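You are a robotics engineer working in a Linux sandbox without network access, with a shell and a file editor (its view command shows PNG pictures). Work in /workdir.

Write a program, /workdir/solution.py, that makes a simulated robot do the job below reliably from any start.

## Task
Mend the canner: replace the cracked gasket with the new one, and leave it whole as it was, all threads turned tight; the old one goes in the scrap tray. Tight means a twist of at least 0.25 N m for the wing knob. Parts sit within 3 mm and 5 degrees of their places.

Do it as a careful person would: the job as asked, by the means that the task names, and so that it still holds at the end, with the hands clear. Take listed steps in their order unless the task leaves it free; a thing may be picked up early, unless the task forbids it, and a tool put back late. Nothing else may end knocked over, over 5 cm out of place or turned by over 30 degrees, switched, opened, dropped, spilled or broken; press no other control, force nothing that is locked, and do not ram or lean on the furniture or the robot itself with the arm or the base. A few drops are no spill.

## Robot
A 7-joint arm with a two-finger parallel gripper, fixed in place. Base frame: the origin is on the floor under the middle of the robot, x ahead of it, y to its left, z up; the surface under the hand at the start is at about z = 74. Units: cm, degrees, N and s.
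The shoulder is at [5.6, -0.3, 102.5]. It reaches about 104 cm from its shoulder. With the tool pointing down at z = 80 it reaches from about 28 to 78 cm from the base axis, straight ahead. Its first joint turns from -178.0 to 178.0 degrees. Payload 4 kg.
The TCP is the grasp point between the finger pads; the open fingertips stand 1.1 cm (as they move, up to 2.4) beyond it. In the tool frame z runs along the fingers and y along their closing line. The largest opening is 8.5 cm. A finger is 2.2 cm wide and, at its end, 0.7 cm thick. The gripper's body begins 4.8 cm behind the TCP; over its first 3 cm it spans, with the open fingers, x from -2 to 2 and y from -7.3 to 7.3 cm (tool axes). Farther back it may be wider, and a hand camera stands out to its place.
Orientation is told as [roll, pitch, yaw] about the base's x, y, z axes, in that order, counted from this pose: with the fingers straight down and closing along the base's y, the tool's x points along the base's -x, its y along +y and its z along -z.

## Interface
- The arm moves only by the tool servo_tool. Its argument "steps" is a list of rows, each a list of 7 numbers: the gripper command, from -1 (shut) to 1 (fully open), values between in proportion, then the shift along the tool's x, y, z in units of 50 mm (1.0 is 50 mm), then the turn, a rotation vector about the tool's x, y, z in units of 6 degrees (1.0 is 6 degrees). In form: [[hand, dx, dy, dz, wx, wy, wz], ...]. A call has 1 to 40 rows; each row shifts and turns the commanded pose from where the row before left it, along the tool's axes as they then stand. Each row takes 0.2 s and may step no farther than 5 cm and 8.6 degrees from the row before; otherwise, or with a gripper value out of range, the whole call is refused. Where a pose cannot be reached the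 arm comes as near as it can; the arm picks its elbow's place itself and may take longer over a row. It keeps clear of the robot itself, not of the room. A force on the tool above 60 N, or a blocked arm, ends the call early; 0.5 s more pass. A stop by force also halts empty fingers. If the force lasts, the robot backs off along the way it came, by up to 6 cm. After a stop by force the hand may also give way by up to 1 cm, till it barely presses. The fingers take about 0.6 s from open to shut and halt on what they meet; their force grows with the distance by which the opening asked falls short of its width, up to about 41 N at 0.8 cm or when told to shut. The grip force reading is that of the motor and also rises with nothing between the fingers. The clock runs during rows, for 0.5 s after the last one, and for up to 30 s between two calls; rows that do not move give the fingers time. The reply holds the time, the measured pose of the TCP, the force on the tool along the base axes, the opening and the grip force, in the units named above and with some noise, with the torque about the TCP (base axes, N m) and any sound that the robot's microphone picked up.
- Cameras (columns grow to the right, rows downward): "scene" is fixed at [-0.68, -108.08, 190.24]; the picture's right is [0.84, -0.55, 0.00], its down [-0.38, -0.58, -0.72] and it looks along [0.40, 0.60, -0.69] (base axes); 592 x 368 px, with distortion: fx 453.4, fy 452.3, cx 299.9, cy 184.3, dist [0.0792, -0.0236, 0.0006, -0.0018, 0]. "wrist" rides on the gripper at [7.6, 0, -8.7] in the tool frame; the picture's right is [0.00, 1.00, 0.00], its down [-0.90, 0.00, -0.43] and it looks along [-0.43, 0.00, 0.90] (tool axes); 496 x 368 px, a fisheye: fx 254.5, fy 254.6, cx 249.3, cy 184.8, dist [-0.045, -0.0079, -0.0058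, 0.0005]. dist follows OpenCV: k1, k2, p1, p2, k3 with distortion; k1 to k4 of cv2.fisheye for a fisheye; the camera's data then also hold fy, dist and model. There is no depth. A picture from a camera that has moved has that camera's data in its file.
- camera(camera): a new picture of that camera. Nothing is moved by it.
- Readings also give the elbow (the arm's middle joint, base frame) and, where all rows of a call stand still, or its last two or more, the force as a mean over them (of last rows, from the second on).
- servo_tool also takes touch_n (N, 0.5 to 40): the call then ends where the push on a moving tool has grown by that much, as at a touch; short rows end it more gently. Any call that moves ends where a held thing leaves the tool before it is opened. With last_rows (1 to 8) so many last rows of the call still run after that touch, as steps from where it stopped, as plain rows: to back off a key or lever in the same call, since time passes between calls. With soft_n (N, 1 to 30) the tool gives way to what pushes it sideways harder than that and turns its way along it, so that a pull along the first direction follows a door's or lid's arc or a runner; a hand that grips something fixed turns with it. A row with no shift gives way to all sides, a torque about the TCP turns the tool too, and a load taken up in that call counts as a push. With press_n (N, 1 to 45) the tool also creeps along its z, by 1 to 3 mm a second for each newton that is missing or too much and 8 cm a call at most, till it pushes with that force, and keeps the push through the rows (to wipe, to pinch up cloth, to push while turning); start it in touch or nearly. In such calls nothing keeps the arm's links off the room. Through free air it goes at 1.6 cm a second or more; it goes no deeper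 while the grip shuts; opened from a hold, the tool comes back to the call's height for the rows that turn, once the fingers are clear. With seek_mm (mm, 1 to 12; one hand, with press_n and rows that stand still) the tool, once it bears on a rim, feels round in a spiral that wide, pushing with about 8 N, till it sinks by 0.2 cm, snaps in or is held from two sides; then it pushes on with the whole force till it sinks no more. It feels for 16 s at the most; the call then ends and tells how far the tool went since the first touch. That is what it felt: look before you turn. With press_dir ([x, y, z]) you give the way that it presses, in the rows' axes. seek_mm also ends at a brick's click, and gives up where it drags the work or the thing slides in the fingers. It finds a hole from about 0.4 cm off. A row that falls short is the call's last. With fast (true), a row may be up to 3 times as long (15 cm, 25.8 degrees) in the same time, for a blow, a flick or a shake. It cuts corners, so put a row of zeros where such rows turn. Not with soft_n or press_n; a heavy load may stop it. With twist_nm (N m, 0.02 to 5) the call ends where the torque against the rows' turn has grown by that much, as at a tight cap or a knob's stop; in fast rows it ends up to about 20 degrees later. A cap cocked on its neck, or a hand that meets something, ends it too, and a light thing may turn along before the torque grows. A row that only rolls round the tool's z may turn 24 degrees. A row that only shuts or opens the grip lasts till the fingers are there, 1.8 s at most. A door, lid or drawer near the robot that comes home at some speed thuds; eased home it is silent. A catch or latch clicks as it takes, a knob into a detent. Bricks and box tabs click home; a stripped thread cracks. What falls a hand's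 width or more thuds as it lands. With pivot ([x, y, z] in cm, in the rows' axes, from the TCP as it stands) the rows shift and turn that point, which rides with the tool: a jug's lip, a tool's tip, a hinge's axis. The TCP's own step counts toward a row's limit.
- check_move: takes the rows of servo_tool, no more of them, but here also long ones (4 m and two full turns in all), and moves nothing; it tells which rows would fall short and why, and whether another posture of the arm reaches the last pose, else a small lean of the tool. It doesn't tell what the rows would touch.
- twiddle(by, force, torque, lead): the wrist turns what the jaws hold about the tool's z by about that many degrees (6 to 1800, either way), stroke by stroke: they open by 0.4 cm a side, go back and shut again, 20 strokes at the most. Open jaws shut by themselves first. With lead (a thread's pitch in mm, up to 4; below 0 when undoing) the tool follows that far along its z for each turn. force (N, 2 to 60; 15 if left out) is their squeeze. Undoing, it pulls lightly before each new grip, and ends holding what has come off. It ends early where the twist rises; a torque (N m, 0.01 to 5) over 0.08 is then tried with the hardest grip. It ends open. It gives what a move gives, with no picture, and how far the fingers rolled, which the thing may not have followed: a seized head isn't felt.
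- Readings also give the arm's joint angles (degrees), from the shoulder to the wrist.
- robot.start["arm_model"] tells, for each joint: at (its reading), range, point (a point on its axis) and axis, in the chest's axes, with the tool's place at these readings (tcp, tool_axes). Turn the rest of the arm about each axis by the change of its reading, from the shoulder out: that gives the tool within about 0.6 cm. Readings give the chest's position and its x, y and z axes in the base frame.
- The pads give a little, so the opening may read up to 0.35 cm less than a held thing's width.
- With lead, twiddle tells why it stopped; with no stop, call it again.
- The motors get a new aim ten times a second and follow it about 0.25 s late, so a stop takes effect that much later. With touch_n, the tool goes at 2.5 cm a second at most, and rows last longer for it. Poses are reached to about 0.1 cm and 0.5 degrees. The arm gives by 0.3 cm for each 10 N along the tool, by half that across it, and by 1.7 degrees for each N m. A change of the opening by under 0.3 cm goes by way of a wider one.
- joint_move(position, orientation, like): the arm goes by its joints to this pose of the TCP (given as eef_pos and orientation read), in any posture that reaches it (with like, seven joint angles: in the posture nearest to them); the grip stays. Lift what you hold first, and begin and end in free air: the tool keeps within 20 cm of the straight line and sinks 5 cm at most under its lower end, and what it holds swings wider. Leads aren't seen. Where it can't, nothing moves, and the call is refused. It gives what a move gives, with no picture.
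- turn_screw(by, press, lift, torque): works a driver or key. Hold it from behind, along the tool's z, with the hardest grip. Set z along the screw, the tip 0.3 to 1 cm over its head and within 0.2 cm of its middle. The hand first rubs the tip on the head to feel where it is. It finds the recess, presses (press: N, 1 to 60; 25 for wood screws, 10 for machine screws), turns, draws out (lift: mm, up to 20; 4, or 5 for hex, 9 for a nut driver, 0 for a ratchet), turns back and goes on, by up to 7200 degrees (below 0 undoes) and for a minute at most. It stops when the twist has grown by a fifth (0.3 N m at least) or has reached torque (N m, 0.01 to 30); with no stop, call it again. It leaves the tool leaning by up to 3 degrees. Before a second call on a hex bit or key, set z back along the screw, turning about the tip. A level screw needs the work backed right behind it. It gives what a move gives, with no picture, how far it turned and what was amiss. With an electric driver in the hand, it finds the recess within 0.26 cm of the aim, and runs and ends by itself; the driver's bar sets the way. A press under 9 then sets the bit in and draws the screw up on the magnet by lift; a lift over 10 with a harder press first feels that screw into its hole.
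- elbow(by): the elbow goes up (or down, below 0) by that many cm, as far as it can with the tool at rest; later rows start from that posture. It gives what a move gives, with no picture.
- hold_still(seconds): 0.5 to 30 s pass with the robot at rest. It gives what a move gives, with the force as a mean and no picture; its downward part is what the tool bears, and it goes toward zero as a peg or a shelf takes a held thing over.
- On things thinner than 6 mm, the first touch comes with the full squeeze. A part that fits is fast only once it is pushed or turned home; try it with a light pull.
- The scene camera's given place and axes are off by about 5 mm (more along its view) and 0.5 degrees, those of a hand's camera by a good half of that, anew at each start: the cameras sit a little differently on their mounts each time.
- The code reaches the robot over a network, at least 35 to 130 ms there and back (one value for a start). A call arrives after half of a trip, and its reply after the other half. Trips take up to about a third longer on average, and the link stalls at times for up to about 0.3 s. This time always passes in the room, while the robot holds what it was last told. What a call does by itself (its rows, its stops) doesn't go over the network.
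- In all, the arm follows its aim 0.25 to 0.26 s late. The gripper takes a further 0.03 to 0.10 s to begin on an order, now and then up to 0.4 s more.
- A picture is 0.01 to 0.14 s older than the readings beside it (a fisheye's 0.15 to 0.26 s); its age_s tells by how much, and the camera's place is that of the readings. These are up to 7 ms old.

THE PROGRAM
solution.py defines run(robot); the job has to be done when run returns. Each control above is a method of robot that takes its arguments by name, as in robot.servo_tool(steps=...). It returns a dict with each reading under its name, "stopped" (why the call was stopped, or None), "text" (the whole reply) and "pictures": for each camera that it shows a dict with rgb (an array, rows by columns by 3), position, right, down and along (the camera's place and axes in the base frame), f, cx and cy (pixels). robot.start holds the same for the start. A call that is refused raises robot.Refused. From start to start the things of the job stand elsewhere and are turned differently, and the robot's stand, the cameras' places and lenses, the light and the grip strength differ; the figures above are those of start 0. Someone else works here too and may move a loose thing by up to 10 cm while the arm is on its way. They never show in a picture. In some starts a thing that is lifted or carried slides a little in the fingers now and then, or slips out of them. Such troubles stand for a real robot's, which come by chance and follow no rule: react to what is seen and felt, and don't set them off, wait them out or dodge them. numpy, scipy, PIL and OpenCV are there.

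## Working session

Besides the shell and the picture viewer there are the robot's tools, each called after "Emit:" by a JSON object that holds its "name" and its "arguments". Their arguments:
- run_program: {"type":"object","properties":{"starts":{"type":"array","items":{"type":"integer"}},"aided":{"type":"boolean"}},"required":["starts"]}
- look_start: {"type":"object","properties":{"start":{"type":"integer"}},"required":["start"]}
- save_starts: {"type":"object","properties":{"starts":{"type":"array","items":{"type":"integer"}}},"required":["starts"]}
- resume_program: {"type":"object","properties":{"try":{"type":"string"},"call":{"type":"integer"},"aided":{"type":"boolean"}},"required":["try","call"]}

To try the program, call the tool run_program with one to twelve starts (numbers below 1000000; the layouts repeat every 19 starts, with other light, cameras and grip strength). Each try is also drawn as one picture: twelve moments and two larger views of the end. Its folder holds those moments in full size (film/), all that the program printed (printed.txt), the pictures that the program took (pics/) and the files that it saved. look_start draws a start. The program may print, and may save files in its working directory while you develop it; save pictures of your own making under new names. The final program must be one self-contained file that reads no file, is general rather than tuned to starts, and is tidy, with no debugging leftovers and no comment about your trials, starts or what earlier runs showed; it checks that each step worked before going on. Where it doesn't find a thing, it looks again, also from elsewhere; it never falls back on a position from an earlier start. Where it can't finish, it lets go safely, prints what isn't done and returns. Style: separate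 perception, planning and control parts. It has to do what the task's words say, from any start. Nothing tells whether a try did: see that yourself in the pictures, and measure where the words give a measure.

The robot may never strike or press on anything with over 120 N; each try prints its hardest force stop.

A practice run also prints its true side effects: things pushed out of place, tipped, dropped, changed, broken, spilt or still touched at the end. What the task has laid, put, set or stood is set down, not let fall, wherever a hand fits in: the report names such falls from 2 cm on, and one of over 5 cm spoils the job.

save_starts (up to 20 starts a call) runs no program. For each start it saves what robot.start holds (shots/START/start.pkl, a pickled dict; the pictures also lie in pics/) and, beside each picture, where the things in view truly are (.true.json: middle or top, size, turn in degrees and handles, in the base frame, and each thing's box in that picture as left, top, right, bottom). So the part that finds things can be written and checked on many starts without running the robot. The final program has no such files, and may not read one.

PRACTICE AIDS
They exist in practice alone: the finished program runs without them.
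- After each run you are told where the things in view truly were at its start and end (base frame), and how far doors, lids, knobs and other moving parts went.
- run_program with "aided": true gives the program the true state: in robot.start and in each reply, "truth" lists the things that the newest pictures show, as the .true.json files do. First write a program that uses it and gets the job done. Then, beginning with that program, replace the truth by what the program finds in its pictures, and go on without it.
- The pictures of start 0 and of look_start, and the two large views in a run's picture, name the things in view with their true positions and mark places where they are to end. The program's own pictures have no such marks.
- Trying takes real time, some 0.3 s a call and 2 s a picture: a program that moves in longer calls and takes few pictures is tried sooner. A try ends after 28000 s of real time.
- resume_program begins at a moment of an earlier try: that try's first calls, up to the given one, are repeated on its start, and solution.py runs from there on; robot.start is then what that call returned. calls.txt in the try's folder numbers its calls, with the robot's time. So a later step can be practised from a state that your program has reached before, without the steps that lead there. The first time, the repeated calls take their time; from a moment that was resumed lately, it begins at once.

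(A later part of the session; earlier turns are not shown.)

```bash
cd /workdir; cat src/e_right.py; cat src/e_plan.py
```

```text
# =============================================================================
# Planning: things that have fallen, or that the upright hand can't get at
# =============================================================================

PITCH_RANGE = (-35, 60)     # of the hand, about its closing line; above 0 the camera comes on top
RIGHTS_ITSELF = 43          # a knob that is let go with less tilt falls upright
PAD_HALF_WIDTH, FINGER_PLAY = 1.1, 1.3
OVERHEAD = TALL + 5

Grip = namedtuple("Grip", "cost hand width")


def pitched(position, yaw, pitch):
    return np.array([*position[:3], yaw, *(pitch * heading(yaw + 90)[:2])])


def hand_spheres(opening):
    """The gripper, the camera and the wrist as spheres (x, y, z, radius) in the hand's frame."""
    half, tip = opening / 2, -fingertip_depth(opening)
    pad = box(np.linspace(-1, 1, 5) * PAD_HALF_WIDTH, (half, half + 0.7), (tip, tip + 1.2, tip + 2.4))
    side = np.vstack([np.pad(pad, ((0, 0), (0, 1))), [0, half + 0.6, tip + 3.4, 1.1], [0, half + 1.4, tip + 5, 1.7],
                      [0, 2.0, 7, 2.4], [0, 5.0, 7, 2.4]])
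    return np.vstack([side, side * [1, -1, 1, 1], [-7.8, 0, 10, 4], [[0, 0, z, 5.2] for z in range(13, 34, 4)]])


class Obstacles:
    """All that a leaning hand has to keep clear of, but for the thing that it is after."""

    def __init__(self, scene, name):
        things = [discs_at(kind_of(other), pose, True)
                  for other, pose in scene.things.items() if other not in (name, *KNOBS)]
        knobs = [discs_at("knob", knob) for knob in scene.other_knobs(name)]
        table, robot = [0, 0, np.inf, 0, TABLE], [*SHOULDER[:2], 10, 0, SHOULDER[2] + 10]
        self.scene, self.discs = scene, np.vstack(things + knobs + [table, robot])

    def allow(self, hand, opening):
        spheres = hand_spheres(opening)
        centres = placed(hand, spheres[:, :3])
        z = centres[:, 2:]
        apart = np.max([gap(centres[:, None], self.discs) - self.discs[:, 2],
                        z - self.discs[:, 4], self.discs[:, 3] - z], axis=0).min(axis=1)
        from_strangers = np.maximum(self.scene.to_strangers(centres), z[:, 0] - TALL)
        return (np.minimum(apart, from_strangers) >= spheres[:, 3]).all()

    def way_to(self, hand, width, slant):
        """Poses that lead down and then along the fingers, for the length slant, to the hand's pose; or None."""
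        before = np.array([*placed(hand, slant * UP), *hand[3:]])
        way = [leaning_out(raised(before, shortfall(before[2], OVERHEAD))), before, hand]
        if not (in_reach(hand) and in_reach(before) and self.allow(hand, width)):
            return None
        poses = np.vstack([line(hand, before, 1.0), line(before, way[0], 3.0)])
        return way if all(self.allow(leaning_out(pose), width + FINGER_PLAY) for pose in poses) else None


def over_ground(hand, knob, width):
    """How far the lowest points of the knob and of the fingers are above the table."""
    fingertips = box((-PAD_HALF_WIDTH, PAD_HALF_WIDTH), (0,), (-fingertip_depth(width),))
    return placed(knob, KNOB_POINTS)[:, 2].min() - TABLE, placed(hand, fingertips)[:, 2].min() - TABLE


def righting(hand, knob, width):
    """The hand's pitch that brings a held knob nearest to upright, and how much it then lacks, in degrees."""
    x, _, z = axes_of(hand).T @ axes_of(knob)[:, 2]
    pitch = np.clip(np.degrees(np.arctan2(-x, z)), *PITCH_RANGE)
    end = pitched(hand, hand[3], pitch)
    righted = carried(knob, hand, end)
    knob_height, finger_height = over_ground(end, righted, width)
    return pitch, tilt_of(righted) + 60 * excess(knob_height, finger_height)


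def pinch(points, along, tip):
    """How pads that are centred at x = along and end at z = tip would close on points along y.

    Returns the middle and the width of the hold, and a measure of how unsure it is; or None.
    """
    depth = np.minimum(PAD_HALF_WIDTH - np.abs(points[:, 0] - along), points[:, 2] - tip)
    if depth.max() < 0.3:
        return None
    narrow, held, wide = (points[depth > margin] for margin in (0.2, 0, -0.2))
    low, high = held[:, 1].min(), held[:, 1].max()
    left, right = held[held[:, 1] < low + 0.08][:, ::2], held[held[:, 1] > high - 0.08][:, ::2]
    skew = gap(left[:, None], right).min() / max(high - low, 0.1)
    doubt = np.ptp(wide[:, 1]) - np.ptp(narrow[:, 1])
    return ((low + high) / 2, high - low, 3 * skew + 6 * doubt) if skew < 0.4 and doubt < 0.3 else None


def knob_grips(knob):
    """Yields the ways of holding a knob with the closing line level. Those that can stand it up cost less."""
    middle, points = middle_of(knob), placed(knob, KNOB_POINTS)
    for turn, pitch in itertools.product(range(0, 360, 15), (-35, -25, -12, 0, 12, 25, 35, 45)):
        frame = pitched(middle, facing(knob, bearing(axes_of(knob)[:, 0]) + turn, 360), pitch)
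        wrist = abs(frame[3] - azimuth(knob) - 180)
        own, (rise, _, upright) = (points - middle) @ axes_of(frame), axes_of(frame)[2]
        for along, lift in itertools.product((-1.0, -0.5, 0, 0.5, 1.0), (0.05, 0.45, 0.9)):
            tip = (points[:, 2].min() + lift - middle[2] - along * rise + PAD_HALF_WIDTH * abs(rise)) / upright
            hold = pinch(own, along, tip)
            if hold is not None and hold[1] > 1.5 and wrist < 145:
                across, width, unsure = hold
                hand = pitched(placed(frame, [along, across, tip + fingertip_depth(width)]), frame[3], pitch)
                final_pitch, lack = righting(hand, knob, width)
                effort = 0.1 * excess(lack, 12) + 0.01 * abs(final_pitch) if lack < RIGHTS_ITSELF else 8
                yield Grip(unsure + effort + 0.015 * abs(pitch) + 0.004 * wrist, hand, width)


def plan_awkward_grip(scene, name, failed):
    """The hand's way to the best grip at a knob that isn't like the failed ones, and the width of the hold."""
    obstacles = Obstacles(scene, name)

    def cost(grip):
        return grip.cost + 3 * sum(np.linalg.norm((grip.hand - hand)[3:]) < 20 for hand in failed)

    for grip in sorted(knob_grips(scene.things[name]), key=cost):
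        for slant in (4.5, 15):
            way = obstacles.way_to(grip.hand, grip.width, slant)
            if way is not None:
                return way, grip.width
    raise Trouble(f"the hand can't get at the {name}")


def plan_righting(scene, name, knob, hand, width):
    """The hand's way for setting a held knob on a free part of the table.

    It comes to stand if the hand can pitch far enough. If not, it is laid where the hand can lean to a better grip.
    """
    obstacles = Obstacles(scene, name)
    pitch, lack = righting(hand, knob, width)
    stands = lack < RIGHTS_ITSELF
    if not stands:
        pitch = hand[4:] @ heading(hand[3] + 90)[:2]

    def invites_better_grip(laid):
        yaw = facing(laid, bearing(axes_of(laid)[:, 2]) + 180, 360)
        better = pitched(pose_at(middle_of(laid), TABLE + KNOB_GRIP), yaw, PITCH_RANGE[0])
        return abs(yaw - azimuth(laid) - 180) < 100 and obstacles.way_to(better, width, 4.5) is not None

    places = scene.places(TABLE, (0,), (40, 66), 6.0, spacing=3)
    room = scene.room("knob", places, (name,))
    cost = 0.05 * gap(places, knob) + shortfall(room, 9) + shortfall(scene.footing(places), 12)
    for place in places[room > 3][np.argsort(cost[room > 3])]:
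        for turn in (0, 25, -25) if stands else (0, 45, -45, 90, -90, 120, -120):
            end = pitched(place, azimuth(place) + 180 + turn, pitch)
            end = raised(end, 0.1 - min(over_ground(end, carried(knob, hand, end), width)))
            way = obstacles.way_to(end, width, 0)
            if way is not None and (stands or invites_better_grip(carried(knob, hand, end))):
                return way
    raise Trouble(f"there is no room for the {name}")


def plan_leaning_gasket_move(scene, name, goal):
    """The hand's way to a grip at a leaning gasket, and the gasket's pose when it is laid down at the goal.

    The hand leans with the gasket, but for a pitch about its closing line.
    """
    ring, obstacles = scene.things[name], Obstacles(scene, name)
    level = pose_at(ring, ring[2], ring[3])
    takes, (puts, put_cost) = ring_grips(scene, name, level)[0], ring_grips(scene, name, goal)
    options = []
    for take, pitch in itertools.product(range(len(takes)), (0, 15, -15, 30, -30)):
        hand = carried(takes[take], level, ring)
        hand = twisted(hand, placed(hand, (RING_HEIGHT / 2 - RING_GRIP) * UP), pitch * axes_of(hand)[:, 1])
        wrist = abs(hand[3] - azimuth(hand) - 180)
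        cost = 0.1 * excess(tilt_of(hand), 20) + 0.05 * abs(pitch) + 0.01 * wrist + 0.3 * shortfall(hand[2], TABLE + 7)
        if wrist < 125 and tilt_of(hand) < 50:
            options.append((cost, take, hand))
    for _, take, hand in sorted(options, key=lambda option: option[0]):
        way = obstacles.way_to(hand, RING_WIDTH + FINGER_PLAY, 4.5)
        for put in np.argsort(put_cost) if way is not None else ():
            laid = pose_at(goal, goal[2], ring[3] + puts[put, 3] - takes[take, 3])
            same_side = (take + put) % 2 == 0
            if same_side and np.isfinite(put_cost[put]) and in_reach(raised(carried(hand, ring, laid), 3)):
                return way, laid
    raise Trouble(f"the hand can't get at the {name}")


# =============================================================================
# Planning: reach, free room, places and ways
# =============================================================================

SHOULDER = np.array([5.8, 0.0, 102.5])
UPPER_ARM, FOREARM, WRIST_HEIGHT = 42.0, 31.4, 30.0
ARM_FOLDED, ARM_REACH, MOST_WRIST_BEND = 26.0, 72.0, 110.0
NEAREST = 29.0          # to the shoulder, for work at ease
TALL = TABLE + 28       # what stands on the table and isn't part of the job may be this high
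HIGH = TALL + 10        # from here up the empty hand may swing freely

# Things as sets of upright discs: x, y, radius, bottom and top in the thing's own frame.
LUG_PLACES = about_studs([[0, 0, 0]])[:, :2]
LID_DISCS = np.array([[0, 0, radius, 0, top] for radius, top in
                      ((FLANGE_RADIUS, FLANGE_HEIGHT), (10.0, 1.8), (9.3, 4), (8.3, HANDLE_HEIGHT))]
                     + [[x, y, 1.8, 0, FLANGE_HEIGHT] for x, y in LUG_PLACES])
POT_DISCS = np.array([[x, y, 2.5, -2, 5] for x, y in LUG_PLACES] + [[0, 0, POT_RADIUS, -RIM_HEIGHT, RING_HEIGHT]]
                     + [[x, y, 2.6, -5, 0] for x, y, _ in box((-12, 12), (-2, 2), (0,))])
RING_DISCS = np.array([[0, 0, RING_OUTER, 0, RING_HEIGHT]])
KNOB_DISCS = np.array([[0, 0, WING_REACH, 0, KNOB_HEIGHT]])
TRAY_DISCS = np.array([[x, y, 3.2, 0, TRAY_HEIGHT] for x, y, _ in box(*[np.linspace(-10.8, 10.8, 5)] * 2, (0,))])
HAND_DISCS = np.array([[0, 0, 3.0, -2.4, 60], [0, 0, 5.2, 2.0, 60], [0, 5.3, 2.6, 4.5, 60],
                       [0, -5.3, 2.6, 4.5, 60], [-7.8, 0, 4.0, 6.5, 60]])
DISCS = dict(pot=POT_DISCS, lid=LID_DISCS, gasket=RING_DISCS, knob=KNOB_DISCS, tray=TRAY_DISCS, hand=HAND_DISCS)

# Finer shapes, for getting the fingers in between things.
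BARE_STUDS = [[x, y, *size] for x, y in LUG_PLACES for size in ((1.6, -2, RING_HEIGHT), (0.5, 0, STUD_HEIGHT))]
TRAY_RIM = [[*point[:2] * min(1.25, (TRAY_HALF - 0.4) / np.abs(point).max()), 0.7, 0, TRAY_HEIGHT]
            for point in circle(TRAY_HALF + 0.7, 0, 120)]
FINE_DISCS = dict(DISCS, pot=np.vstack([BARE_STUDS, POT_DISCS[3:]]),
                  gasket=np.array([[x, y, 0.65, 0, RING_HEIGHT] for x, y, _ in circle(RING_RADIUS, 0, 80)]),
                  tray=np.vstack([TRAY_RIM, [0, 0, TRAY_HALF, 0, TRAY_FLOOR]]))


def azimuth(place):
    return bearing(np.asarray(place)[..., :2] - SHOULDER[:2])


def facing(place, yaw, period=180, middle=180):
    """The equivalent yaw that is nearest to middle, counted from the arm's direction.

    At 180 the wrist joint is in the middle of its range and the camera on the far side of the hand.
    """
    wanted = azimuth(place) + middle
    return wanted + wrap(yaw - wanted, period)


def shoulder_to_wrist(pose):
    return placed(pose, WRIST_HEIGHT * UP) - SHOULDER


def overtaxes_arm(pose):
    """Whether the wrist would be too far off or, with the elbow up, bent too sharply."""
    wrist = shoulder_to_wrist(pose)
    length = np.linalg.norm(wrist)
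    dip = np.arccos(np.clip((FOREARM ** 2 + length ** 2 - UPPER_ARM ** 2) / (2 * FOREARM * length), -1, 1))
    slope = np.arcsin(wrist[2] / length) - dip
    forearm = np.cos(slope) * heading(bearing(wrist)) + np.sin(slope) * UP
    return length > ARM_REACH or np.degrees(np.arccos(-forearm @ axes_of(pose)[:, 2])) > MOST_WRIST_BEND


def in_reach(pose):
    return not overtaxes_arm(pose) and np.linalg.norm(shoulder_to_wrist(pose)) >= ARM_FOLDED


def leaning_out(pose):
    """The pose with the fingers leaning outward just as much as the arm needs to reach it."""
    step = np.concatenate([np.zeros(4), 0.5 * heading(azimuth(pose) - 90)[:2]])
    for _ in range(100):
        if not overtaxes_arm(pose):
            break
        pose = pose + step
    return pose


def discs_at(kind, poses, fine=False):
    """A thing's discs in the base frame, for one upright pose or an array of them."""
    own = (FINE_DISCS if fine else DISCS)[kind]
    poses = np.asarray(poses)[..., None, :]
    centres = poses[..., :3] + own[:, :1] * heading(poses[..., 3]) + own[:, 1:2] * heading(poses[..., 3] + 90)
    radii = np.broadcast_to(own[:, 2:3], centres[..., 2:].shape)
    return np.concatenate([centres[..., :2], radii, centres[..., 2:] + own[:, 3:]], -1)


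def line(start, end, stride=2.0):
    count = int(max(np.linalg.norm((end - start)[:3]) / stride, abs(end[3] - start[3]) / 10)) + 2
    return np.linspace(start, end, count)


def kind_of(name):
    """A "new gasket" is a gasket, and a "first knob" a knob."""
    return name.split()[-1]


def shortfall(value, wanted):
    return np.maximum(wanted - value, 0)


def excess(value, limit):
    return np.maximum(value - limit, 0)


class Scene:
    """The table top and the things on it, as they were last seen."""

    def __init__(self, grid, bare, things):
        """bare tells for each point of the 1 cm grid whether it is table with no stranger on it."""
        self.grid, self.bare, self.things = grid, bare, things
        kernel = np.ones((5, 5), np.uint8)
        strangers = cv2.dilate(opened(cv2.erode(hull_of(bare), kernel) & ~bare, 5), kernel) & ~bare
        self._footing, self._strangers = (cv2.distanceTransform(m.astype(np.uint8), cv2.DIST_L2, 0) - 0.5
                                          for m in (bare, 1 - strangers))

    def imagining(self, changes):
        """A copy in which things stand elsewhere, or are gone (None)."""
        other = copy.copy(self)
        other.things = {name: pose for name, pose in {**self.things, **changes}.items() if pose is not None}
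        return other

    def _read(self, layer, places):
        cells = np.round(np.asarray(places)[..., :2] - self.grid[0, 0, :2]).astype(int)
        cells = np.clip(cells, 0, np.array(layer.shape) - 1)
        return layer[cells[..., 0], cells[..., 1]]

    def footing(self, places):
        """How far the bare table extends round each place."""
        return self._read(self._footing, places)

    def to_strangers(self, places):
        return self._read(self._strangers, places)

    def room(self, kind, poses, skip=(), headroom=1.0):
        """The clearance of a thing at each of the poses from all but the skipped things."""
        own = discs_at(kind, poses)
        clear = np.where(own[..., 3] < TALL, self.to_strangers(own) - own[..., 2], 99.0)
        for name, pose in self.things.items():
            if name not in skip:
                other = discs_at(kind_of(name), pose)
                apart = gap(own[..., None, :], other) - own[..., 2:3] - other[:, 2]
                level = (own[..., 3:4] < other[:, 4] + headroom) & (own[..., 4:5] + headroom > other[:, 3])
                clear = np.minimum(clear, np.where(level, apart, 99.0).min(axis=-1))
        return clear.min(axis=-1)

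    def other_knobs(self, name):
        """The poses of the other two knobs; those that aren't loose are on their studs."""
        return [self.things.get(other, pose_at(stud, KNOB_SEAT))
                for other, stud in zip(KNOBS, studs_of(self.things["pot"])) if other != name]

    def grounds(self, name):
        """Where a loose knob may be: on the table, or on the rim of the lid."""
        pot, lid = self.things["pot"], self.things["lid"]

        def vacant(places, z):
            return np.all([(gap(places, knob) > 2.8) | (abs(knob[2] - z) > 6) for knob in self.other_knobs(name)], 0)

        def on_table(places):
            outside = np.minimum(gap(places, pot), gap(places, lid)) > POT_RADIUS + 0.6
            return vacant(places, TABLE) & outside & (self.footing(places) > 0)

        def on_lid(places):
            return vacant(places, lid[2]) & (np.abs(gap(places, lid) - FLANGE_RADIUS) < 3.2)

        canner = [np.vstack([circle(radius, z, 24) for z in heights]) + [x, y, 0]
                  for kind in ("pot", "lid") for x, y, radius, *heights in discs_at(kind, self.things[kind], True)]
        return [Ground(TABLE, on_table, canner), Ground(lid[2] + FLANGE_HEIGHT, on_lid, [])]

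    def places(self, z, yaws, distances, footing, spacing=2):
        """Upright poses over the table, within a range of distances from the shoulder."""
        points = self.grid[::spacing, ::spacing].reshape(-1, 3)
        distance = gap(points, SHOULDER)
        points = points[(distance >= distances[0]) & (distance <= distances[1]) & (self.footing(points) > footing)]
        return np.vstack([np.column_stack([points + z * UP, np.tile([yaw, 0, 0], (len(points), 1))]) for yaw in yaws])


def cheapest(poses, cost, fits):
    """The best of the fitting poses and its cost, or None at an infinite cost."""
    if not fits.any():
        return None, np.inf
    return poses[fits][cost[fits].argmin()], cost[fits].min()


def plan_rest(scene, name, yaws, near, spacing=1):
    """A free place on the table for the lid or a gasket, and its cost."""
    kind = kind_of(name)
    poses = scene.places(TABLE, yaws, (33, 66 if kind == "lid" else 72), 11.0, spacing)
    room = np.min([scene.room(kind, raised(poses, dz), (name,)) for dz in (0, RIM_HEIGHT - 1.5)], axis=0)
    cost = (0.1 * gap(poses, near) + 0.03 * np.abs(poses[:, 3] - near[3]) + 3 * shortfall(room, 3.5)
            + 1.5 * shortfall(scene.footing(poses), 14) + excess(gap(poses, SHOULDER), 62))
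    return cheapest(poses, cost, room > 1.0)


def plan_lid_rest(scene, spacing=1):
    pot = unwound(scene.things["pot"], scene.things["lid"][3])
    return plan_rest(scene, "lid", pot[3] + np.array([0, -30, 30, 60]), pot, spacing)


def plan_knob_rest(scene, name, near):
    """A free place on the table for a knob, with its wings turned so that the hand fits in."""
    poses = scene.places(TABLE, (0, 45, 90, 135), (31, 66), 4.5)
    poses[:, 3] = facing(poses, poses[:, 3])
    room = np.minimum(scene.room("knob", poses, (name,)), scene.room("hand", raised(poses, KNOB_GRIP), (name,)))
    cost = 0.15 * gap(poses, near) + 2 * shortfall(room, 4.5) + shortfall(scene.footing(poses), 10)
    return cheapest(poses, cost, room > 1.0)[0]


def plan_slide(scene, goal):
    """Poses along which the canner can be slid to the goal, or None."""
    start, own = scene.things["pot"], ("pot", "lid")
    needed = min(1.5, scene.room("pot", np.array([start, goal]), own).min() - 0.4)
    offsets = np.arange(-12, 13, 4)
    for detour in sorted(box(offsets, offsets, (0,)), key=np.linalg.norm):
        via = (start + goal) / 2 + np.concatenate([detour, np.zeros(3)])
        poses = np.vstack([line(start, via), line(via, goal)])
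        if (gap(via, SHOULDER) <= max(gap(start, SHOULDER), gap(goal, SHOULDER))
                and scene.footing(poses).min() > 9 and scene.room("pot", poses, own).min() >= needed):
            return [via, goal]
    return None


def plan_work_place(scene):
    """A pose of the canner at which the hand can turn all three knobs and that leaves room for the lid."""
    home = scene.things["pot"]
    poses = scene.places(RIM, home[3] + np.arange(-60, 61, 20), (38, 60), 13.5)
    studs = discs_at("pot", poses)[:, :3]
    farthest, nearest = gap(studs, SHOULDER).max(axis=1), gap(studs, SHOULDER).min(axis=1)
    room, sweep = scene.room("pot", poses, ("pot", "lid")), scene.to_strangers(studs).min(axis=1)
    cost = (0.3 * gap(poses, home) + 0.08 * np.abs(poses[:, 3] - home[3]) + 2 * excess(farthest, 63.5)
            + 2 * shortfall(room, 3) + shortfall(sweep, 14) + shortfall(nearest, 35))
    open_ = (farthest < 66.5) & (nearest > 31) & (room > 1.2) & (sweep > 12)
    best, best_cost = None, np.inf
    while open_.any() and cost[open_].min() < best_cost:
        pose, own_cost = cheapest(poses, cost, open_)
        open_ &= (gap(poses, pose) > 2.1) | (np.abs(poses[:, 3] - pose[3]) > 21)
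        total = own_cost + plan_lid_rest(scene.imagining({"pot": pose}), spacing=2)[1]
        if total < best_cost and plan_slide(scene, pose):
            best, best_cost = pose, total
    return best


def plan_gasket_rest(scene):
    """A place for the new gasket that leaves a work place for the canner, or None."""
    name = "new gasket"
    work = plan_work_place(scene.imagining({name: None}))
    if work is None:
        return None
    lid = plan_lid_rest(scene.imagining({name: None, "pot": work}))[0]
    reserved = {"work pot": work, "passing pot": (work + scene.things["pot"]) / 2, "resting lid": lid}
    return plan_rest(scene.imagining(reserved), name, (0,), scene.things[name])[0]


def ring_grips(scene, name, ring):
    """The ways of holding a gasket at a pose across its cord, as poses of the hand, and their costs."""
    angles, sides = box(np.arange(0, 360, 10), (90, -90), (0,)).T[:2]
    places = placed(ring, RING_RADIUS * heading(angles - ring[3])) + RING_GRIP * UP
    hands = np.column_stack([places, facing(places, angles + sides, 360), 0 * angles, 0 * angles])
    under = [other for other in ("pot", "tray") if gap(scene.things[other], ring) < 6]
    room = scene.room("hand", hands, [name, *under], headroom=0)
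    if "pot" in under:
        room = np.minimum(room, np.min([gap(hands, stud) for stud in studs_of(scene.things["pot"])], axis=0) - 5)
    if "tray" in under:
        tray, outer_finger = scene.things["tray"], places + 2.2 * heading(angles)
        room = np.minimum(room, TRAY_HALF - np.abs((outer_finger - tray[:3]) @ axes_of(tray)).max(axis=1))
    wrist, distance = np.abs(hands[:, 3] - azimuth(hands) - 180), gap(hands, SHOULDER)
    possible = np.array([in_reach(raised(hand, 3)) for hand in hands]) & (wrist < 125) & (room > 0.3)
    possible &= distance >= NEAREST
    cost = (0.02 * wrist + 0.1 * excess(wrist, 80) + 2 * shortfall(room, 3)
            + 0.5 * shortfall(distance, 34) + 0.5 * excess(distance, 60))
    return hands, np.where(possible, cost, np.inf)


def plan_gasket_move(scene, name, goal):
    """The hand's pose for taking a gasket, and the gasket's pose when it is laid down at the goal."""
    ring = scene.things[name]
    (takes, take_cost), (puts, put_cost) = ring_grips(scene, name, ring), ring_grips(scene, name, goal)
    turn = puts[:, 3] - takes[:, 3:4]
    same_side = np.indices(turn.shape).sum(axis=0) % 2 == 0
    cost = np.where(same_side, take_cost[:, None] + put_cost + 0.01 * np.abs(turn), np.inf)
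    if np.isinf(cost.min()):
        raise Trouble(f"the hand can't get at the {name}")
    take, put = np.unravel_index(cost.argmin(), cost.shape)
    return takes[take], pose_at(goal, goal[2], ring[3] + turn[take, put])


def plan_escape(scene, name, pose):
    """The least level shift that takes a lifted thing out from under the pot's lugs and handles."""
    shifts = np.array(sorted(box(np.arange(-8, 9), np.arange(-8, 9), (0,)), key=np.linalg.norm))
    shifts = np.hstack([shifts, np.zeros_like(shifts)])
    room = np.min([scene.room(kind_of(name), raised(pose, z - pose[2]) + shifts, (name,), headroom=0.5)
                   for z in (pose[2], RIM - 1.5)], axis=0)
    return shifts[np.argmax(np.minimum(room, 1.5))]


def plan_knob_grip(scene, name):
    """The hand's pose for taking a knob by its hub, or None unless it stands on the table with room round it."""
    knob = scene.things[name]
    if tilt_of(knob) > 0 or knob[2] > TABLE + 0.1 or not NEAREST < gap(knob, SHOULDER) < 70:
        return None
    hands = np.array([pose_at(knob, TABLE + KNOB_GRIP, facing(knob, knob[3] + half, 360)) for half in (0, 180)])
    wrist = np.abs(hands[:, 3] - azimuth(knob) - 180)
    room = scene.room("hand", hands, (name,), headroom=0)
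    return cheapest(hands, 0.01 * wrist + 8 * shortfall(room, 1.0), (wrist < 140) & (room > 0))[0]


def plan_handle_grip(lids):
    """The hand's poses for taking the lid's handle through a series of poses, with the wrist at ease."""
    hands = np.array([[*placed(lid, LID_GRIP * UP), *lid[3:]] for lid in lids])
    options = [turned(hands, facing(hands[0], hands[0, 3] + half, 360) - hands[0, 3]) for half in (0, 180)]
    return min(options, key=lambda poses: np.abs(poses[:, 3] - azimuth(poses) - 180).max())


def plan_viewpoint(scene, place, z):
    """A pose of the hand over a place, at least so high, from which it can look with any yaw."""
    outward = max(NEAREST + 2 - gap(place, SHOULDER), 0) - excess(gap(place, SHOULDER), 70)
    for height in np.arange(z, max(z + 1, HIGH), 1.5):
        pose = pose_at(place[:3] + outward * heading(azimuth(place)), height, azimuth(place) + 180)
        if scene.room("hand", np.array([turned(pose, a) for a in (-90, 0, 90)]), headroom=2.0).min() > 1.0:
            break
    return pose


def plan_way(scene, start, end, load=None):
    """Poses that take the hand, and a load (name, pose at the start), over or round all things.

    The way goes up, across and down. Both ends are taken to be clear above.
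    """
    skip = () if load is None else (load[0],)
    sideways = np.concatenate([heading(bearing(end - start) + 90), np.zeros(3)])
    lowest = max(start[2], end[2])
    options = itertools.product(np.arange(lowest, max(lowest + 1, TALL + 12), 2.0), (0, -5, 5, -10, 10, -16, 16))
    for z, detour in sorted(options, key=lambda option: option[0] + 0.4 * abs(option[1])):
        first, last = raised(start, z - start[2]), raised(end, z - end[2])
        via = (first + last) / 2 + detour * sideways
        hands = np.vstack([line(first, via), line(via, last)])
        room = scene.room("hand", hands, skip, headroom=2.0).min()
        if load is not None:
            loads = np.array([carried(load[1], start, hand) for hand in hands])
            room = min(room, scene.room(kind_of(load[0]), loads, skip, headroom=2.0).min())
        if room > 1.5 and gap(hands, SHOULDER).min() >= min(NEAREST, gap(start, SHOULDER), gap(end, SHOULDER)) - 0.1:
            return [first, via, last, end] if detour else [first, last, end]
    raise Trouble("there is no free way for the hand")
```

```bash
cd /workdir; cat src/g_bench.py; cat src/i_job.py
```

```text
# =============================================================================
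# Control: looking for things and handling them
# =============================================================================

# For each kind: the opening before taking it, its width between the pads, the touch that sets it down
# and the opening that lets it go.
Handling = namedtuple("Handling", "opening widths touch release")
HANDLING = dict(lid=Handling(5.0, (1.8, 2.6), 5.0, 5.0),
                gasket=Handling(3.0, (0.6, 1.4), 3.0, 2.4),
                knob=Handling(4.8, (1.9, 2.7), 2.0, 4.5))
SURVEY_HEIGHT, SURVEY_LEAN = 120.0, -25.0
VIEW_DISTANCE, KNOB_VIEW, LOWEST_VIEW = 15.3, 9.0, 101.0
TABLE_MIDDLE = pose_at((55, 0), TABLE)
HOVER = 4.5     # above a grip


class Bench:
    """Moves the hand among the things and keeps the scene up to date."""

    def __init__(self, robot):
        self.arm = Arm(robot)
        self.things = {}        # their poses, by name
        self.scene = None
        self.overview = []      # the pictures of the last survey
        self.views = []         # the pictures in which a thing was last located
        self.load = None        # the name of the thing in the fingers
        self._hold = None       # its pose and the hand's at one moment

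    # --- looking ---

    @property
    def looking_opening(self):
        return FULL_OPENING if self.load is None else SHUT

    def sweep(self, variant=0):
        """Pictures of the whole table from high up; each variant takes them from other places."""
        x, shift = ((46, 0), (42, 8), (50, -7))[variant % 3]
        self.rise(self.looking_opening)
        views = []
        for y in sorted(np.array([-32, -11, 10, 31]) + shift, reverse=bool(self.arm.pose[1] > 0)):
            self.arm.swing(np.array([x, y, SURVEY_HEIGHT, 180, 0, SURVEY_LEAN]))
            views.append(self.arm.look())
        return views

    def finder(self, name):
        if name in KNOBS:
            return partial(find_loose_knob, grounds=self.scene.grounds(name))
        return {"lid": find_lid, "pot": find_open_pot, "tray": find_tray, "old gasket": find_old_gasket,
                "new gasket": partial(find_gasket, COLOURS["new gasket"])}[name]

    def survey(self):
        """Finds the things that lie on the table, and maps the free room."""
        first = not self.things
        missing = ["lid", "new gasket", "tray"] if first else [n for n, p in self.things.items() if p[2] < RIM - 5]
        for attempt in range(3):
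            self.overview = self.sweep(attempt)
            if first:
                self.arm.optics.balance(self.overview)
            for name in list(missing):
                areas = [(self.things[name], 2), (self.things[name], 14)] if name in self.things else []
                for near, reach in areas + [(TABLE_MIDDLE, 75)]:
                    pose = self.finder(name)(self.overview, near, reach)
                    if pose is not None:
                        self.things[name] = pose
                        missing.remove(name)
                        break
            if not missing:
                break
        if first and missing:
            raise Trouble(f"the {missing[0]} can't be found")
        if first:
            self.note_canner(self.things["lid"])
        self.map_table()

    def note_canner(self, lid):
        self.things.update(lid=pose_at(lid, LID_SEAT, lid[3]), pot=pose_at(lid, RIM, lid[3]))

    def map_table(self):
        flat = [discs_at(kind_of(name), pose)[:, :3] for name, pose in self.things.items() if pose[2] < RIM - 5]
        grid = grid_of((10, 110), (-85, 85), 1.0)
        before = True if self.scene is None else self.scene.bare
        bare = bare_table(self.overview, grid, self.things["pot"], np.vstack(flat), before)
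        self.scene = Scene(grid, bare, self.things)

    def views_over(self, place, z, turns=(0,)):
        pose = plan_viewpoint(self.scene, place, z)
        views = []
        for turn in sorted(turns, key=lambda angle: abs(pose[3] + angle - self.arm.aim[3])):
            self.go(turned(pose, turn), self.looking_opening)
            views.append(self.arm.look())
        return views

    def views_round_canner(self):
        """Pictures from all sides, with the camera on the outside so that it sees the pot's wall."""
        pot, views = self.things["pot"], []
        for side in (-165, -80, 0, 80, 165):
            place = pot[:3] + 18 * heading(azimuth(pot) + side)
            views += self.views_over(place, LOWEST_VIEW, (np.clip(side, -90, 90),))
        return views

    def locate(self, name, turns=(0,)):
        """Looks at a thing from above, where it was last seen, and failing that from elsewhere."""
        things, find = self.things, self.finder(name)
        for attempt in attempts(5, f"the {name} can't be found"):
            near = things[name]
            height = near[2] + KNOB_VIEW if name in KNOBS else max(near[2] + VIEW_DISTANCE, LOWEST_VIEW)
            before_face = placed(near, 14 * UP) if name in COLOURS else near
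            self.views = self.views_over(before_face, height, np.add(turns, 25 * (attempt % 2)))
            for reach in (2, 14, 30):
                pose = find(self.views, near, reach)
                if pose is not None:
                    break
            seen_well = pose is not None and gap(pose, near) < 5 and abs(pose[2] - near[2]) < 5
            for look in (partial(self.sweep, attempt), self.views_round_canner):
                if pose is None:
                    pose = find(look(), pose_at(TABLE_MIDDLE, TABLE, near[3]), 75)
            if pose is not None:
                things[name] = pose
            if seen_well:
                return pose

    def locate_canner(self, calibrate=False):
        """The pose of the pot, from its lid."""
        lid = self.locate("lid", (-90, 90))
        if abs(lid[2] - LID_SEAT) > 1.5:
            raise Trouble("the lid isn't on the pot")
        if calibrate:
            more = self.views_over(lid, lid[2] + 12, (30,)) + self.views_over(lid, lid[2] + 21, (-30,))
            lid = calibrate_camera(self.views + more, lid)
        self.note_canner(lid)
        return self.things["pot"]

    # --- handling ---

    @property
    def load_pose(self):
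        return carried(*self._hold, self.arm.pose)

    def hand_for(self, pose):
        """The hand's pose that puts the load at a pose."""
        thing, hand = self._hold
        return carried(hand, thing, pose)

    def rise(self, opening=None):
        with suppress(FellShort):
            self.arm.follow([raised(self.arm.aim, shortfall(self.arm.aim[2], HIGH))], opening)

    def go(self, pose, opening=None):
        """Takes the hand, and its load, clear of all things to a pose."""
        for attempt in attempts(3, "the arm can't reach a place"):
            if self.load is None and (attempt or self.arm.is_wound_up or self.arm.aim[2] >= HIGH):
                self.rise()
                self.arm.swing(raised(pose, shortfall(pose[2], HIGH)))
            else:
                self.arm.raise_elbow()
            with suppress(FellShort):
                if self.load is None:
                    return self.arm.follow(plan_way(self.scene, self.arm.aim, pose), opening)
                way = plan_way(self.scene, self.arm.aim, pose, (self.load, self.load_pose))
                return self.arm.follow(way, stride=2.8, turn=6.0)

    def close_in(self, way, opening):
        """Brings the open fingers down a way to a grip. Tells whether they got there untouched."""
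        self.go(way[0], opening)
        motion = self.arm.motion()
        for pose in way[1:]:
            motion.to(pose, stride=0.6)
        with suppress(FellShort):
            if not self.arm.run(motion, touch_n=6):
                self.arm.settle(way[-1], tries=2)
                return True
        self.back_out(way)
        return False

    def back_out(self, way):
        self.arm.follow([pose for pose in way[::-1] if pose[2] > self.arm.pose[2] + 0.5], stride=1.5)

    def take(self, name, hand, play=0.0):
        """Grips a thing, with the fingers opened wider by play. Tells whether they have it."""
        opening = HANDLING[kind_of(name)].opening
        if self.close_in([raised(hand, HOVER), hand], opening + play):
            self.arm.fingers(SHUT)
            self.hold(name, self.things[name])
            if not self.holds_well:
                self.let_go(max(opening, min(self.arm.opening + 1.5, FULL_OPENING)))
        return self.load is not None

    def hold(self, name, pose):
        self.load, self._hold = name, (pose, self.arm.pose)

    def lift(self, height):
        self.arm.run(self.arm.motion().up(0.6, 0.3).up(height - 0.6, 1.0).wait())
        self.check_grip()

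    @property
    def holds_well(self):
        """Whether the opening fits the proper hold. It doesn't when a knob has slid down and hangs by its wings."""
        narrowest, widest = HANDLING[kind_of(self.load)].widths
        return narrowest < self.arm.opening < widest

    def check_grip(self):
        if self.arm.opening < 0.4:
            raise Dropped()

    def look_at_load(self):
        """Measures how the load lies in the fingers. Returns how far it has slid."""
        self.check_grip()
        expected = self.load_pose
        pose = find_held(self.load, self.arm.look(), expected)
        if pose is None:
            return np.inf
        self.hold(self.load, pose)
        return np.linalg.norm((pose - expected)[:3])

    def bring(self, pose, hover=1.0):
        """Carries the load to a pose in the air, allowing for how it lies in the fingers."""
        self.go(self.hand_for(raised(pose, hover)))
        self.look_at_load()
        touch = HANDLING[kind_of(self.load)].touch
        if not self.arm.run(self.arm.motion().to(self.hand_for(pose), stride=0.45).wait(), touch_n=touch + 2):
            self.arm.settle(self.hand_for(pose))

    def set_down(self, z):
        """Lowers the load till it bears. Returns how far above the height z it then stands."""
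        touch = HANDLING[kind_of(self.load)].touch
        self.arm.lower(self.arm.pose[2] + z - 1.3 - self.load_pose[2], touch, stride=0.2)
        self.check_grip()
        return self.load_pose[2] - z

    def put(self, pose, earliest=0.8):
        """Sets the load down at a pose and lets it go, unless it bears too early or not at all. Tells which."""
        self.bring(raised(pose, 1.0), hover=2.5)
        if not -1.0 < self.set_down(pose[2]) < earliest:
            self.lift(3.0)
            return False
        name, rest = self.load, self.load_pose
        self.let_go(HANDLING[kind_of(name)].release)
        self.things[name] = pose_at(rest, pose[2], rest[3])
        return True

    def put_away(self, plan):
        """Sets the load down on the table, at a place that plan finds in a scene.

        If it bears early at a second place too, nothing is in its way: it has slid down in the fingers.
        """
        tried = {}
        for attempt in attempts(4, f"the {self.load} can't be set down"):
            rest = plan(self.scene.imagining(tried))
            if rest is None:
                raise Trouble(f"there is no room for the {self.load}")
            if self.put(rest, earliest=2.6 if attempt else 0.8):
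                return
            tried[f"obstacle {attempt} knob"] = rest

    def drag(self, poses):
        """Slides the load over the table through a series of poses, easing its weight, and lets it go."""
        hands = [raised(self.hand_for(pose), 0.4) for pose in poses]
        self.arm.run(self.arm.motion().up(0.4).wait())
        motion = self.arm.motion()
        for hand in hands:
            motion.to(hand, stride=1.0, turn=2.0)
        if not self.arm.run(motion, touch_n=25):
            self.arm.settle(pose_at(hands[-1], self.arm.pose[2], hands[-1][3]), tolerance=0.06, tries=8)
        self.things[self.load] = pose_at(self.load_pose, poses[-1][2], self.load_pose[3])
        self.arm.run(self.arm.motion().by(self.arm.pose - self.arm.aim).wait())
        self.let_go(HANDLING[kind_of(self.load)].release)

    def let_go(self, opening):
        self.load = None
        self.arm.run(self.arm.motion().fingers(opening).to(raised(self.arm.aim, HOVER), stride=1.3).wait())

    def lose_load(self):
        """After a slip the thing is to be sought below the hand."""
        if self.load is not None:
            pose = self.load_pose
            over_pot = lies_on_pot(pose) and gap(pose, self.things["pot"]) < (15 if self.load in KNOBS else 6)
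            self.things[self.load] = pose_at(pose, LID_SEAT if over_pot else TABLE, pose[3])
        self.let_go(HANDLING["knob"].release)

    def take_awkwardly(self, name, way, width):
        """Grips a thing at the end of a way and comes back along it. Tells whether the fingers have the thing."""
        if self.close_in(way, width + FINGER_PLAY):
            self.arm.fingers(SHUT)
            if abs(self.arm.opening - width) < 0.7:
                self.hold(name, self.things[name])
            else:
                self.arm.fingers(max(width, self.arm.opening) + FINGER_PLAY)
            self.back_out(way)
            self.check_grip()
        return self.load is not None

    def put_awkwardly(self, way):
        """Sets the load on the table at the end of a way, by feel."""
        self.go(way[0])
        touch = HANDLING["knob"].touch
        if not self.arm.run(self.arm.motion().to(raised(way[-1], 1.0), stride=1.0).wait(), touch_n=touch + 2):
            self.arm.lower(way[-1][2] - 1.0, touch, stride=0.15)
        self.things[self.load] = pose_at(self.load_pose, TABLE)
        self.let_go(self.arm.opening + FINGER_PLAY + 0.4)
        self.rise()


# =============================================================================
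# The job
# =============================================================================

class Job:
    def __init__(self, robot):
        self.bench = Bench(robot)
        self.arm, self.things = self.bench.arm, self.bench.things
        self.home = self.home_views = None
        self.steps = [("draw the canner within reach", self.draw_canner_near),
                      ("take the knobs off", self.take_knobs_off),
                      ("set the lid aside", self.set_lid_aside),
                      ("put the old gasket in the scrap tray", self.scrap_old_gasket),
                      ("lay the new gasket on the pot", self.fit_new_gasket),
                      ("put the lid back on", self.fit_lid),
                      ("screw the knobs back on", self.fit_knobs),
                      ("tighten the knobs", self.tighten_knobs),
                      ("slide the canner back to its place", self.return_canner)]

    @property
    def scene(self):
        return self.bench.scene

    @contextmanager
    def minding_slips(self):
        """A slip ends the try at hand; the next one starts by looking for the thing."""
        try:
            yield
        except Dropped:
            self.bench.lose_load()

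    # --- the canner ---

    def slide_canner(self, goal, tolerance):
        """Slides the closed canner by its handle. Tells whether each stud stands within tolerance of its goal."""
        for slides_left in range(4, -1, -1):
            pot = self.things["pot"]
            if gap(studs_of(pot), studs_of(goal)).max() < tolerance:
                return True
            way = plan_slide(self.scene, unwound(goal, pot[3]))
            if way is None or not slides_left:
                return False
            lids = [raised(pose, RING_HEIGHT) for pose in [pot] + way]
            with self.minding_slips():
                if self.bench.take("lid", plan_handle_grip(lids)[0]):
                    self.bench.drag(lids[1:])
            self.bench.note_canner(self.things["lid"])
            self.bench.locate_canner()

    def draw_canner_near(self):
        self.bench.survey()
        self.home, self.home_views = self.bench.locate_canner(calibrate=True), self.bench.views
        self.bench.map_table()
        for _ in attempts(3, "the canner can't be brought within reach"):
            work = plan_work_place(self.scene)
            if work is None:
                self.clear_gasket_away()
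            elif self.slide_canner(work, tolerance=1.2):
                break
            self.bench.survey()
        self.bench.locate_canner(calibrate=True)

    def return_canner(self):
        seen = find_lid(self.home_views, raised(self.home, RING_HEIGHT), 2, (LID_SEAT,))
        home = self.home if seen is None else raised(seen, -RING_HEIGHT)
        self.bench.survey()
        self.bench.locate_canner()
        if not self.slide_canner(home, tolerance=0.18) and gap(self.things["pot"], home) > 2:
            raise Trouble("the canner can't be slid back")

    # --- the knobs ---

    def stud(self, index):
        return Stud(self.bench, studs_of(self.bench.locate_canner())[index])

    def take_knobs_off(self):
        self.bench.survey()
        for index, name in enumerate(KNOBS):
            stud = self.stud(index)
            reserved = {"resting lid": plan_lid_rest(self.scene)[0]}
            self.bench.hold(name, stud.unscrew())
            for _ in attempts(5, f"the {name} can't be set aside"):
                with self.minding_slips():
                    if self.bench.load or self.take_knob(name):
                        self.bench.lift(2.0)
                        self.bench.put_away(lambda scene: plan_knob_rest(scene.imagining(reserved), name, stud.place))
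                        break
            self.right_knob(name)

    def right_knob(self, name):
        """Sees to it that a loose knob stands on the table, with room round it. Returns the hand's grip at it."""
        failed = []
        for _ in attempts(8, f"the {name} can't be stood up"):
            for turns in ((0,), (-90, 0, 90)):
                self.bench.locate(name, turns)
                hand = plan_knob_grip(self.scene, name)
                if hand is not None:
                    return hand
            way, width = plan_awkward_grip(self.scene, name, failed)
            failed.append(way[-1])
            with self.minding_slips():
                if self.bench.take_awkwardly(name, way, width):
                    failed.pop()
                    knob, hand = self.bench.load_pose, self.arm.pose
                    self.bench.put_awkwardly(plan_righting(self.scene, name, knob, hand, width))

    def take_knob(self, name):
        """Tells whether the knob is in the fingers."""
        self.bench.go(raised(self.right_knob(name), HOVER), HANDLING["knob"].opening)
        knob = find_standing_knob(self.arm.look(), self.things[name], 0.6)
        if knob is None:
            return False
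        self.things[name] = knob
        hand = plan_knob_grip(self.scene, name)
        return hand is not None and self.bench.take(name, hand)

    def fit_knobs(self):
        for index, name in enumerate(KNOBS):
            stud, misses = self.stud(index), 0
            for _ in attempts(9, f"the {name} won't go on its stud"):
                with self.minding_slips():
                    if self.bench.load or self.take_knob(name):
                        self.bench.lift(2.0)
                        if stud.start_thread(feel=misses > 0):
                            break
                        misses += 1
                        if misses % 2 == 0 or not self.bench.holds_well:
                            self.bench.lift(2.0)
                            self.bench.put_away(lambda scene: plan_knob_rest(scene, name, stud.place))
            del self.things[name]
            stud.run_down()

    def tighten_knobs(self):
        for place in studs_of(self.bench.locate_canner()):
            Stud(self.bench, place).tighten()

    # --- the lid ---

    def lift_lid_off(self):
        """Sees to it that the lid rests on the table, and on nothing else."""
        for _ in attempts(5, "the lid can't be set aside"):
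            lid = self.things["lid"]
            if lid[2] < RIM - 5 and self.scene.room("lid", lid, ("lid",)) > -0.5:
                return
            rest = plan_lid_rest(self.scene)[0]
            if rest is None:
                raise Trouble("there is no room for the lid")
            with self.minding_slips():
                if self.bench.take("lid", plan_handle_grip([lid, rest])[0]):
                    self.bench.lift(3.0)
                    self.bench.put_away(lambda scene: plan_lid_rest(scene)[0])
            self.bench.locate("lid", (-90, 90))

    def set_lid_aside(self):
        self.bench.survey()
        self.bench.locate_canner()
        self.lift_lid_off()
        self.things["old gasket"] = self.bench.locate("pot", (-90, 90))

    def fit_lid(self):
        for _ in attempts(5, "the lid won't go over the studs"):
            pot = self.bench.locate("pot", (-90, 90))
            lid = self.bench.locate("lid")
            seat = pose_at(pot, LID_SEAT, lid[3] + wrap(pot[3] - lid[3]))
            with self.minding_slips():
                if self.bench.take("lid", plan_handle_grip([lid, seat])[0]):
                    self.bench.lift(2.0)
                    if self.lower_lid(seat):
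                        self.bench.let_go(HANDLING["lid"].release)
                        self.things["lid"] = seat
                        return
                    self.bench.put_away(lambda scene: plan_rest(scene, "lid", (lid[3],), lid)[0])
            self.bench.locate("lid", (-90, 90))
            self.lift_lid_off()
            self.fit_new_gasket()

    def lower_lid(self, seat):
        """Tells whether the lid has gone over the studs and down on the gasket."""
        for feel in (False, True, True):
            self.bench.bring(raised(seat, STUD_TOP + 0.5 - LID_SEAT))
            height = self.bench.set_down(LID_SEAT)
            if height > 0.5 and feel:
                self.arm.run(self.arm.motion().wait().wait(), press_n=8, seek_mm=4)
                height = self.bench.load_pose[2] - LID_SEAT
            if height < 0.5:
                return True
            self.bench.lift(STUD_TOP + 1.5 - self.bench.load_pose[2] + 0.6)
        return False

    # --- the gaskets ---

    def take_gasket(self, name, goal):
        """Lifts a gasket clear. Returns the pose in which to lay it at the goal, or None if the fingers have missed."""
        bench, gasket = self.bench, self.things[name]
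        if tilt_of(gasket) > 0:
            gasket = bench.locate(name, (-90, 0, 90))
        if tilt_of(gasket) > 0:
            way, laid = plan_leaning_gasket_move(self.scene, name, goal)
            return laid if bench.take_awkwardly(name, way, RING_WIDTH) else None
        hand, laid = plan_gasket_move(self.scene, name, goal)
        if not bench.take(name, hand, play=3.0 if lies_on_pot(gasket) else 0.0):
            return None
        if lies_on_pot(gasket):
            bench.lift(1.5)
        else:
            bench.lift(3.6)
            self.arm.run(self.arm.motion().by(plan_escape(self.scene, name, bench.load_pose), stride=1.5))
        return laid

    def move_gasket(self, name, goal):
        """Tells whether the gasket has been set down at the goal."""
        with self.minding_slips():
            laid = self.take_gasket(name, goal)
            if laid is not None:
                if self.bench.put(laid):
                    return True
                held = self.bench.load_pose
                self.bench.put_away(lambda scene: plan_rest(scene, name, (held[3],), held)[0])
        return False

    def clear_gasket_away(self):
        self.bench.locate("new gasket")
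        rest = plan_gasket_rest(self.scene)
        if rest is None:
            raise Trouble("there is no room to work on the canner")
        self.move_gasket("new gasket", rest)

    def scrap_old_gasket(self):
        name, set_down = "old gasket", False
        for attempt in attempts(8, "the old gasket can't be laid in the tray"):
            tray = self.bench.locate("tray")
            in_tray = gap(self.bench.locate(name), tray) < TRAY_HALF - RING_OUTER
            if in_tray and (set_down or attempt > 4):
                break
            set_down = self.move_gasket(name, raised(tray, TRAY_FLOOR))
        del self.things[name]

    def fit_new_gasket(self):
        name = "new gasket"
        self.things.setdefault(name, self.things["pot"])
        for attempt in attempts(8, "the new gasket won't lie true on the pot"):
            pot = self.bench.locate("pot", (-90, 90))
            gasket = find_level_gasket(COLOURS[name], self.bench.views, pot, 5, (RIM,))
            if gasket is not None and gap(gasket, pot) < 0.14 + 0.018 * attempt:
                break
            self.things[name] = self.bench.locate(name) if gasket is None else gasket
            self.move_gasket(name, pot)
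        del self.things[name]

    # --- the whole ---

    def perform(self):
        while self.steps:
            self.steps[0][1]()
            self.steps.pop(0)

    def withdraw(self):
        """Sets down what is held and takes the hand clear."""
        if self.bench.load is not None:
            self.arm.lower(TABLE + 2.5, touch=4, stride=0.5)
        if self.arm.asked_opening == SHUT:
            self.bench.let_go(min(self.arm.opening + 2.5, FULL_OPENING))
        self.bench.rise()


def run(robot):
    job = Job(robot)
    try:
        job.perform()
        print("The gasket is replaced, the knobs are tight and the canner is back in its place.")
    except (Trouble, Dropped, robot.Refused) as trouble:
        print(f"Stopped: {trouble}. Not done: {'; '.join(name for name, _ in job.steps)}.")
    try:
        job.withdraw()
    except (Trouble, Dropped, robot.Refused) as trouble:
        print(f"The hand couldn't withdraw: {trouble}.")
```

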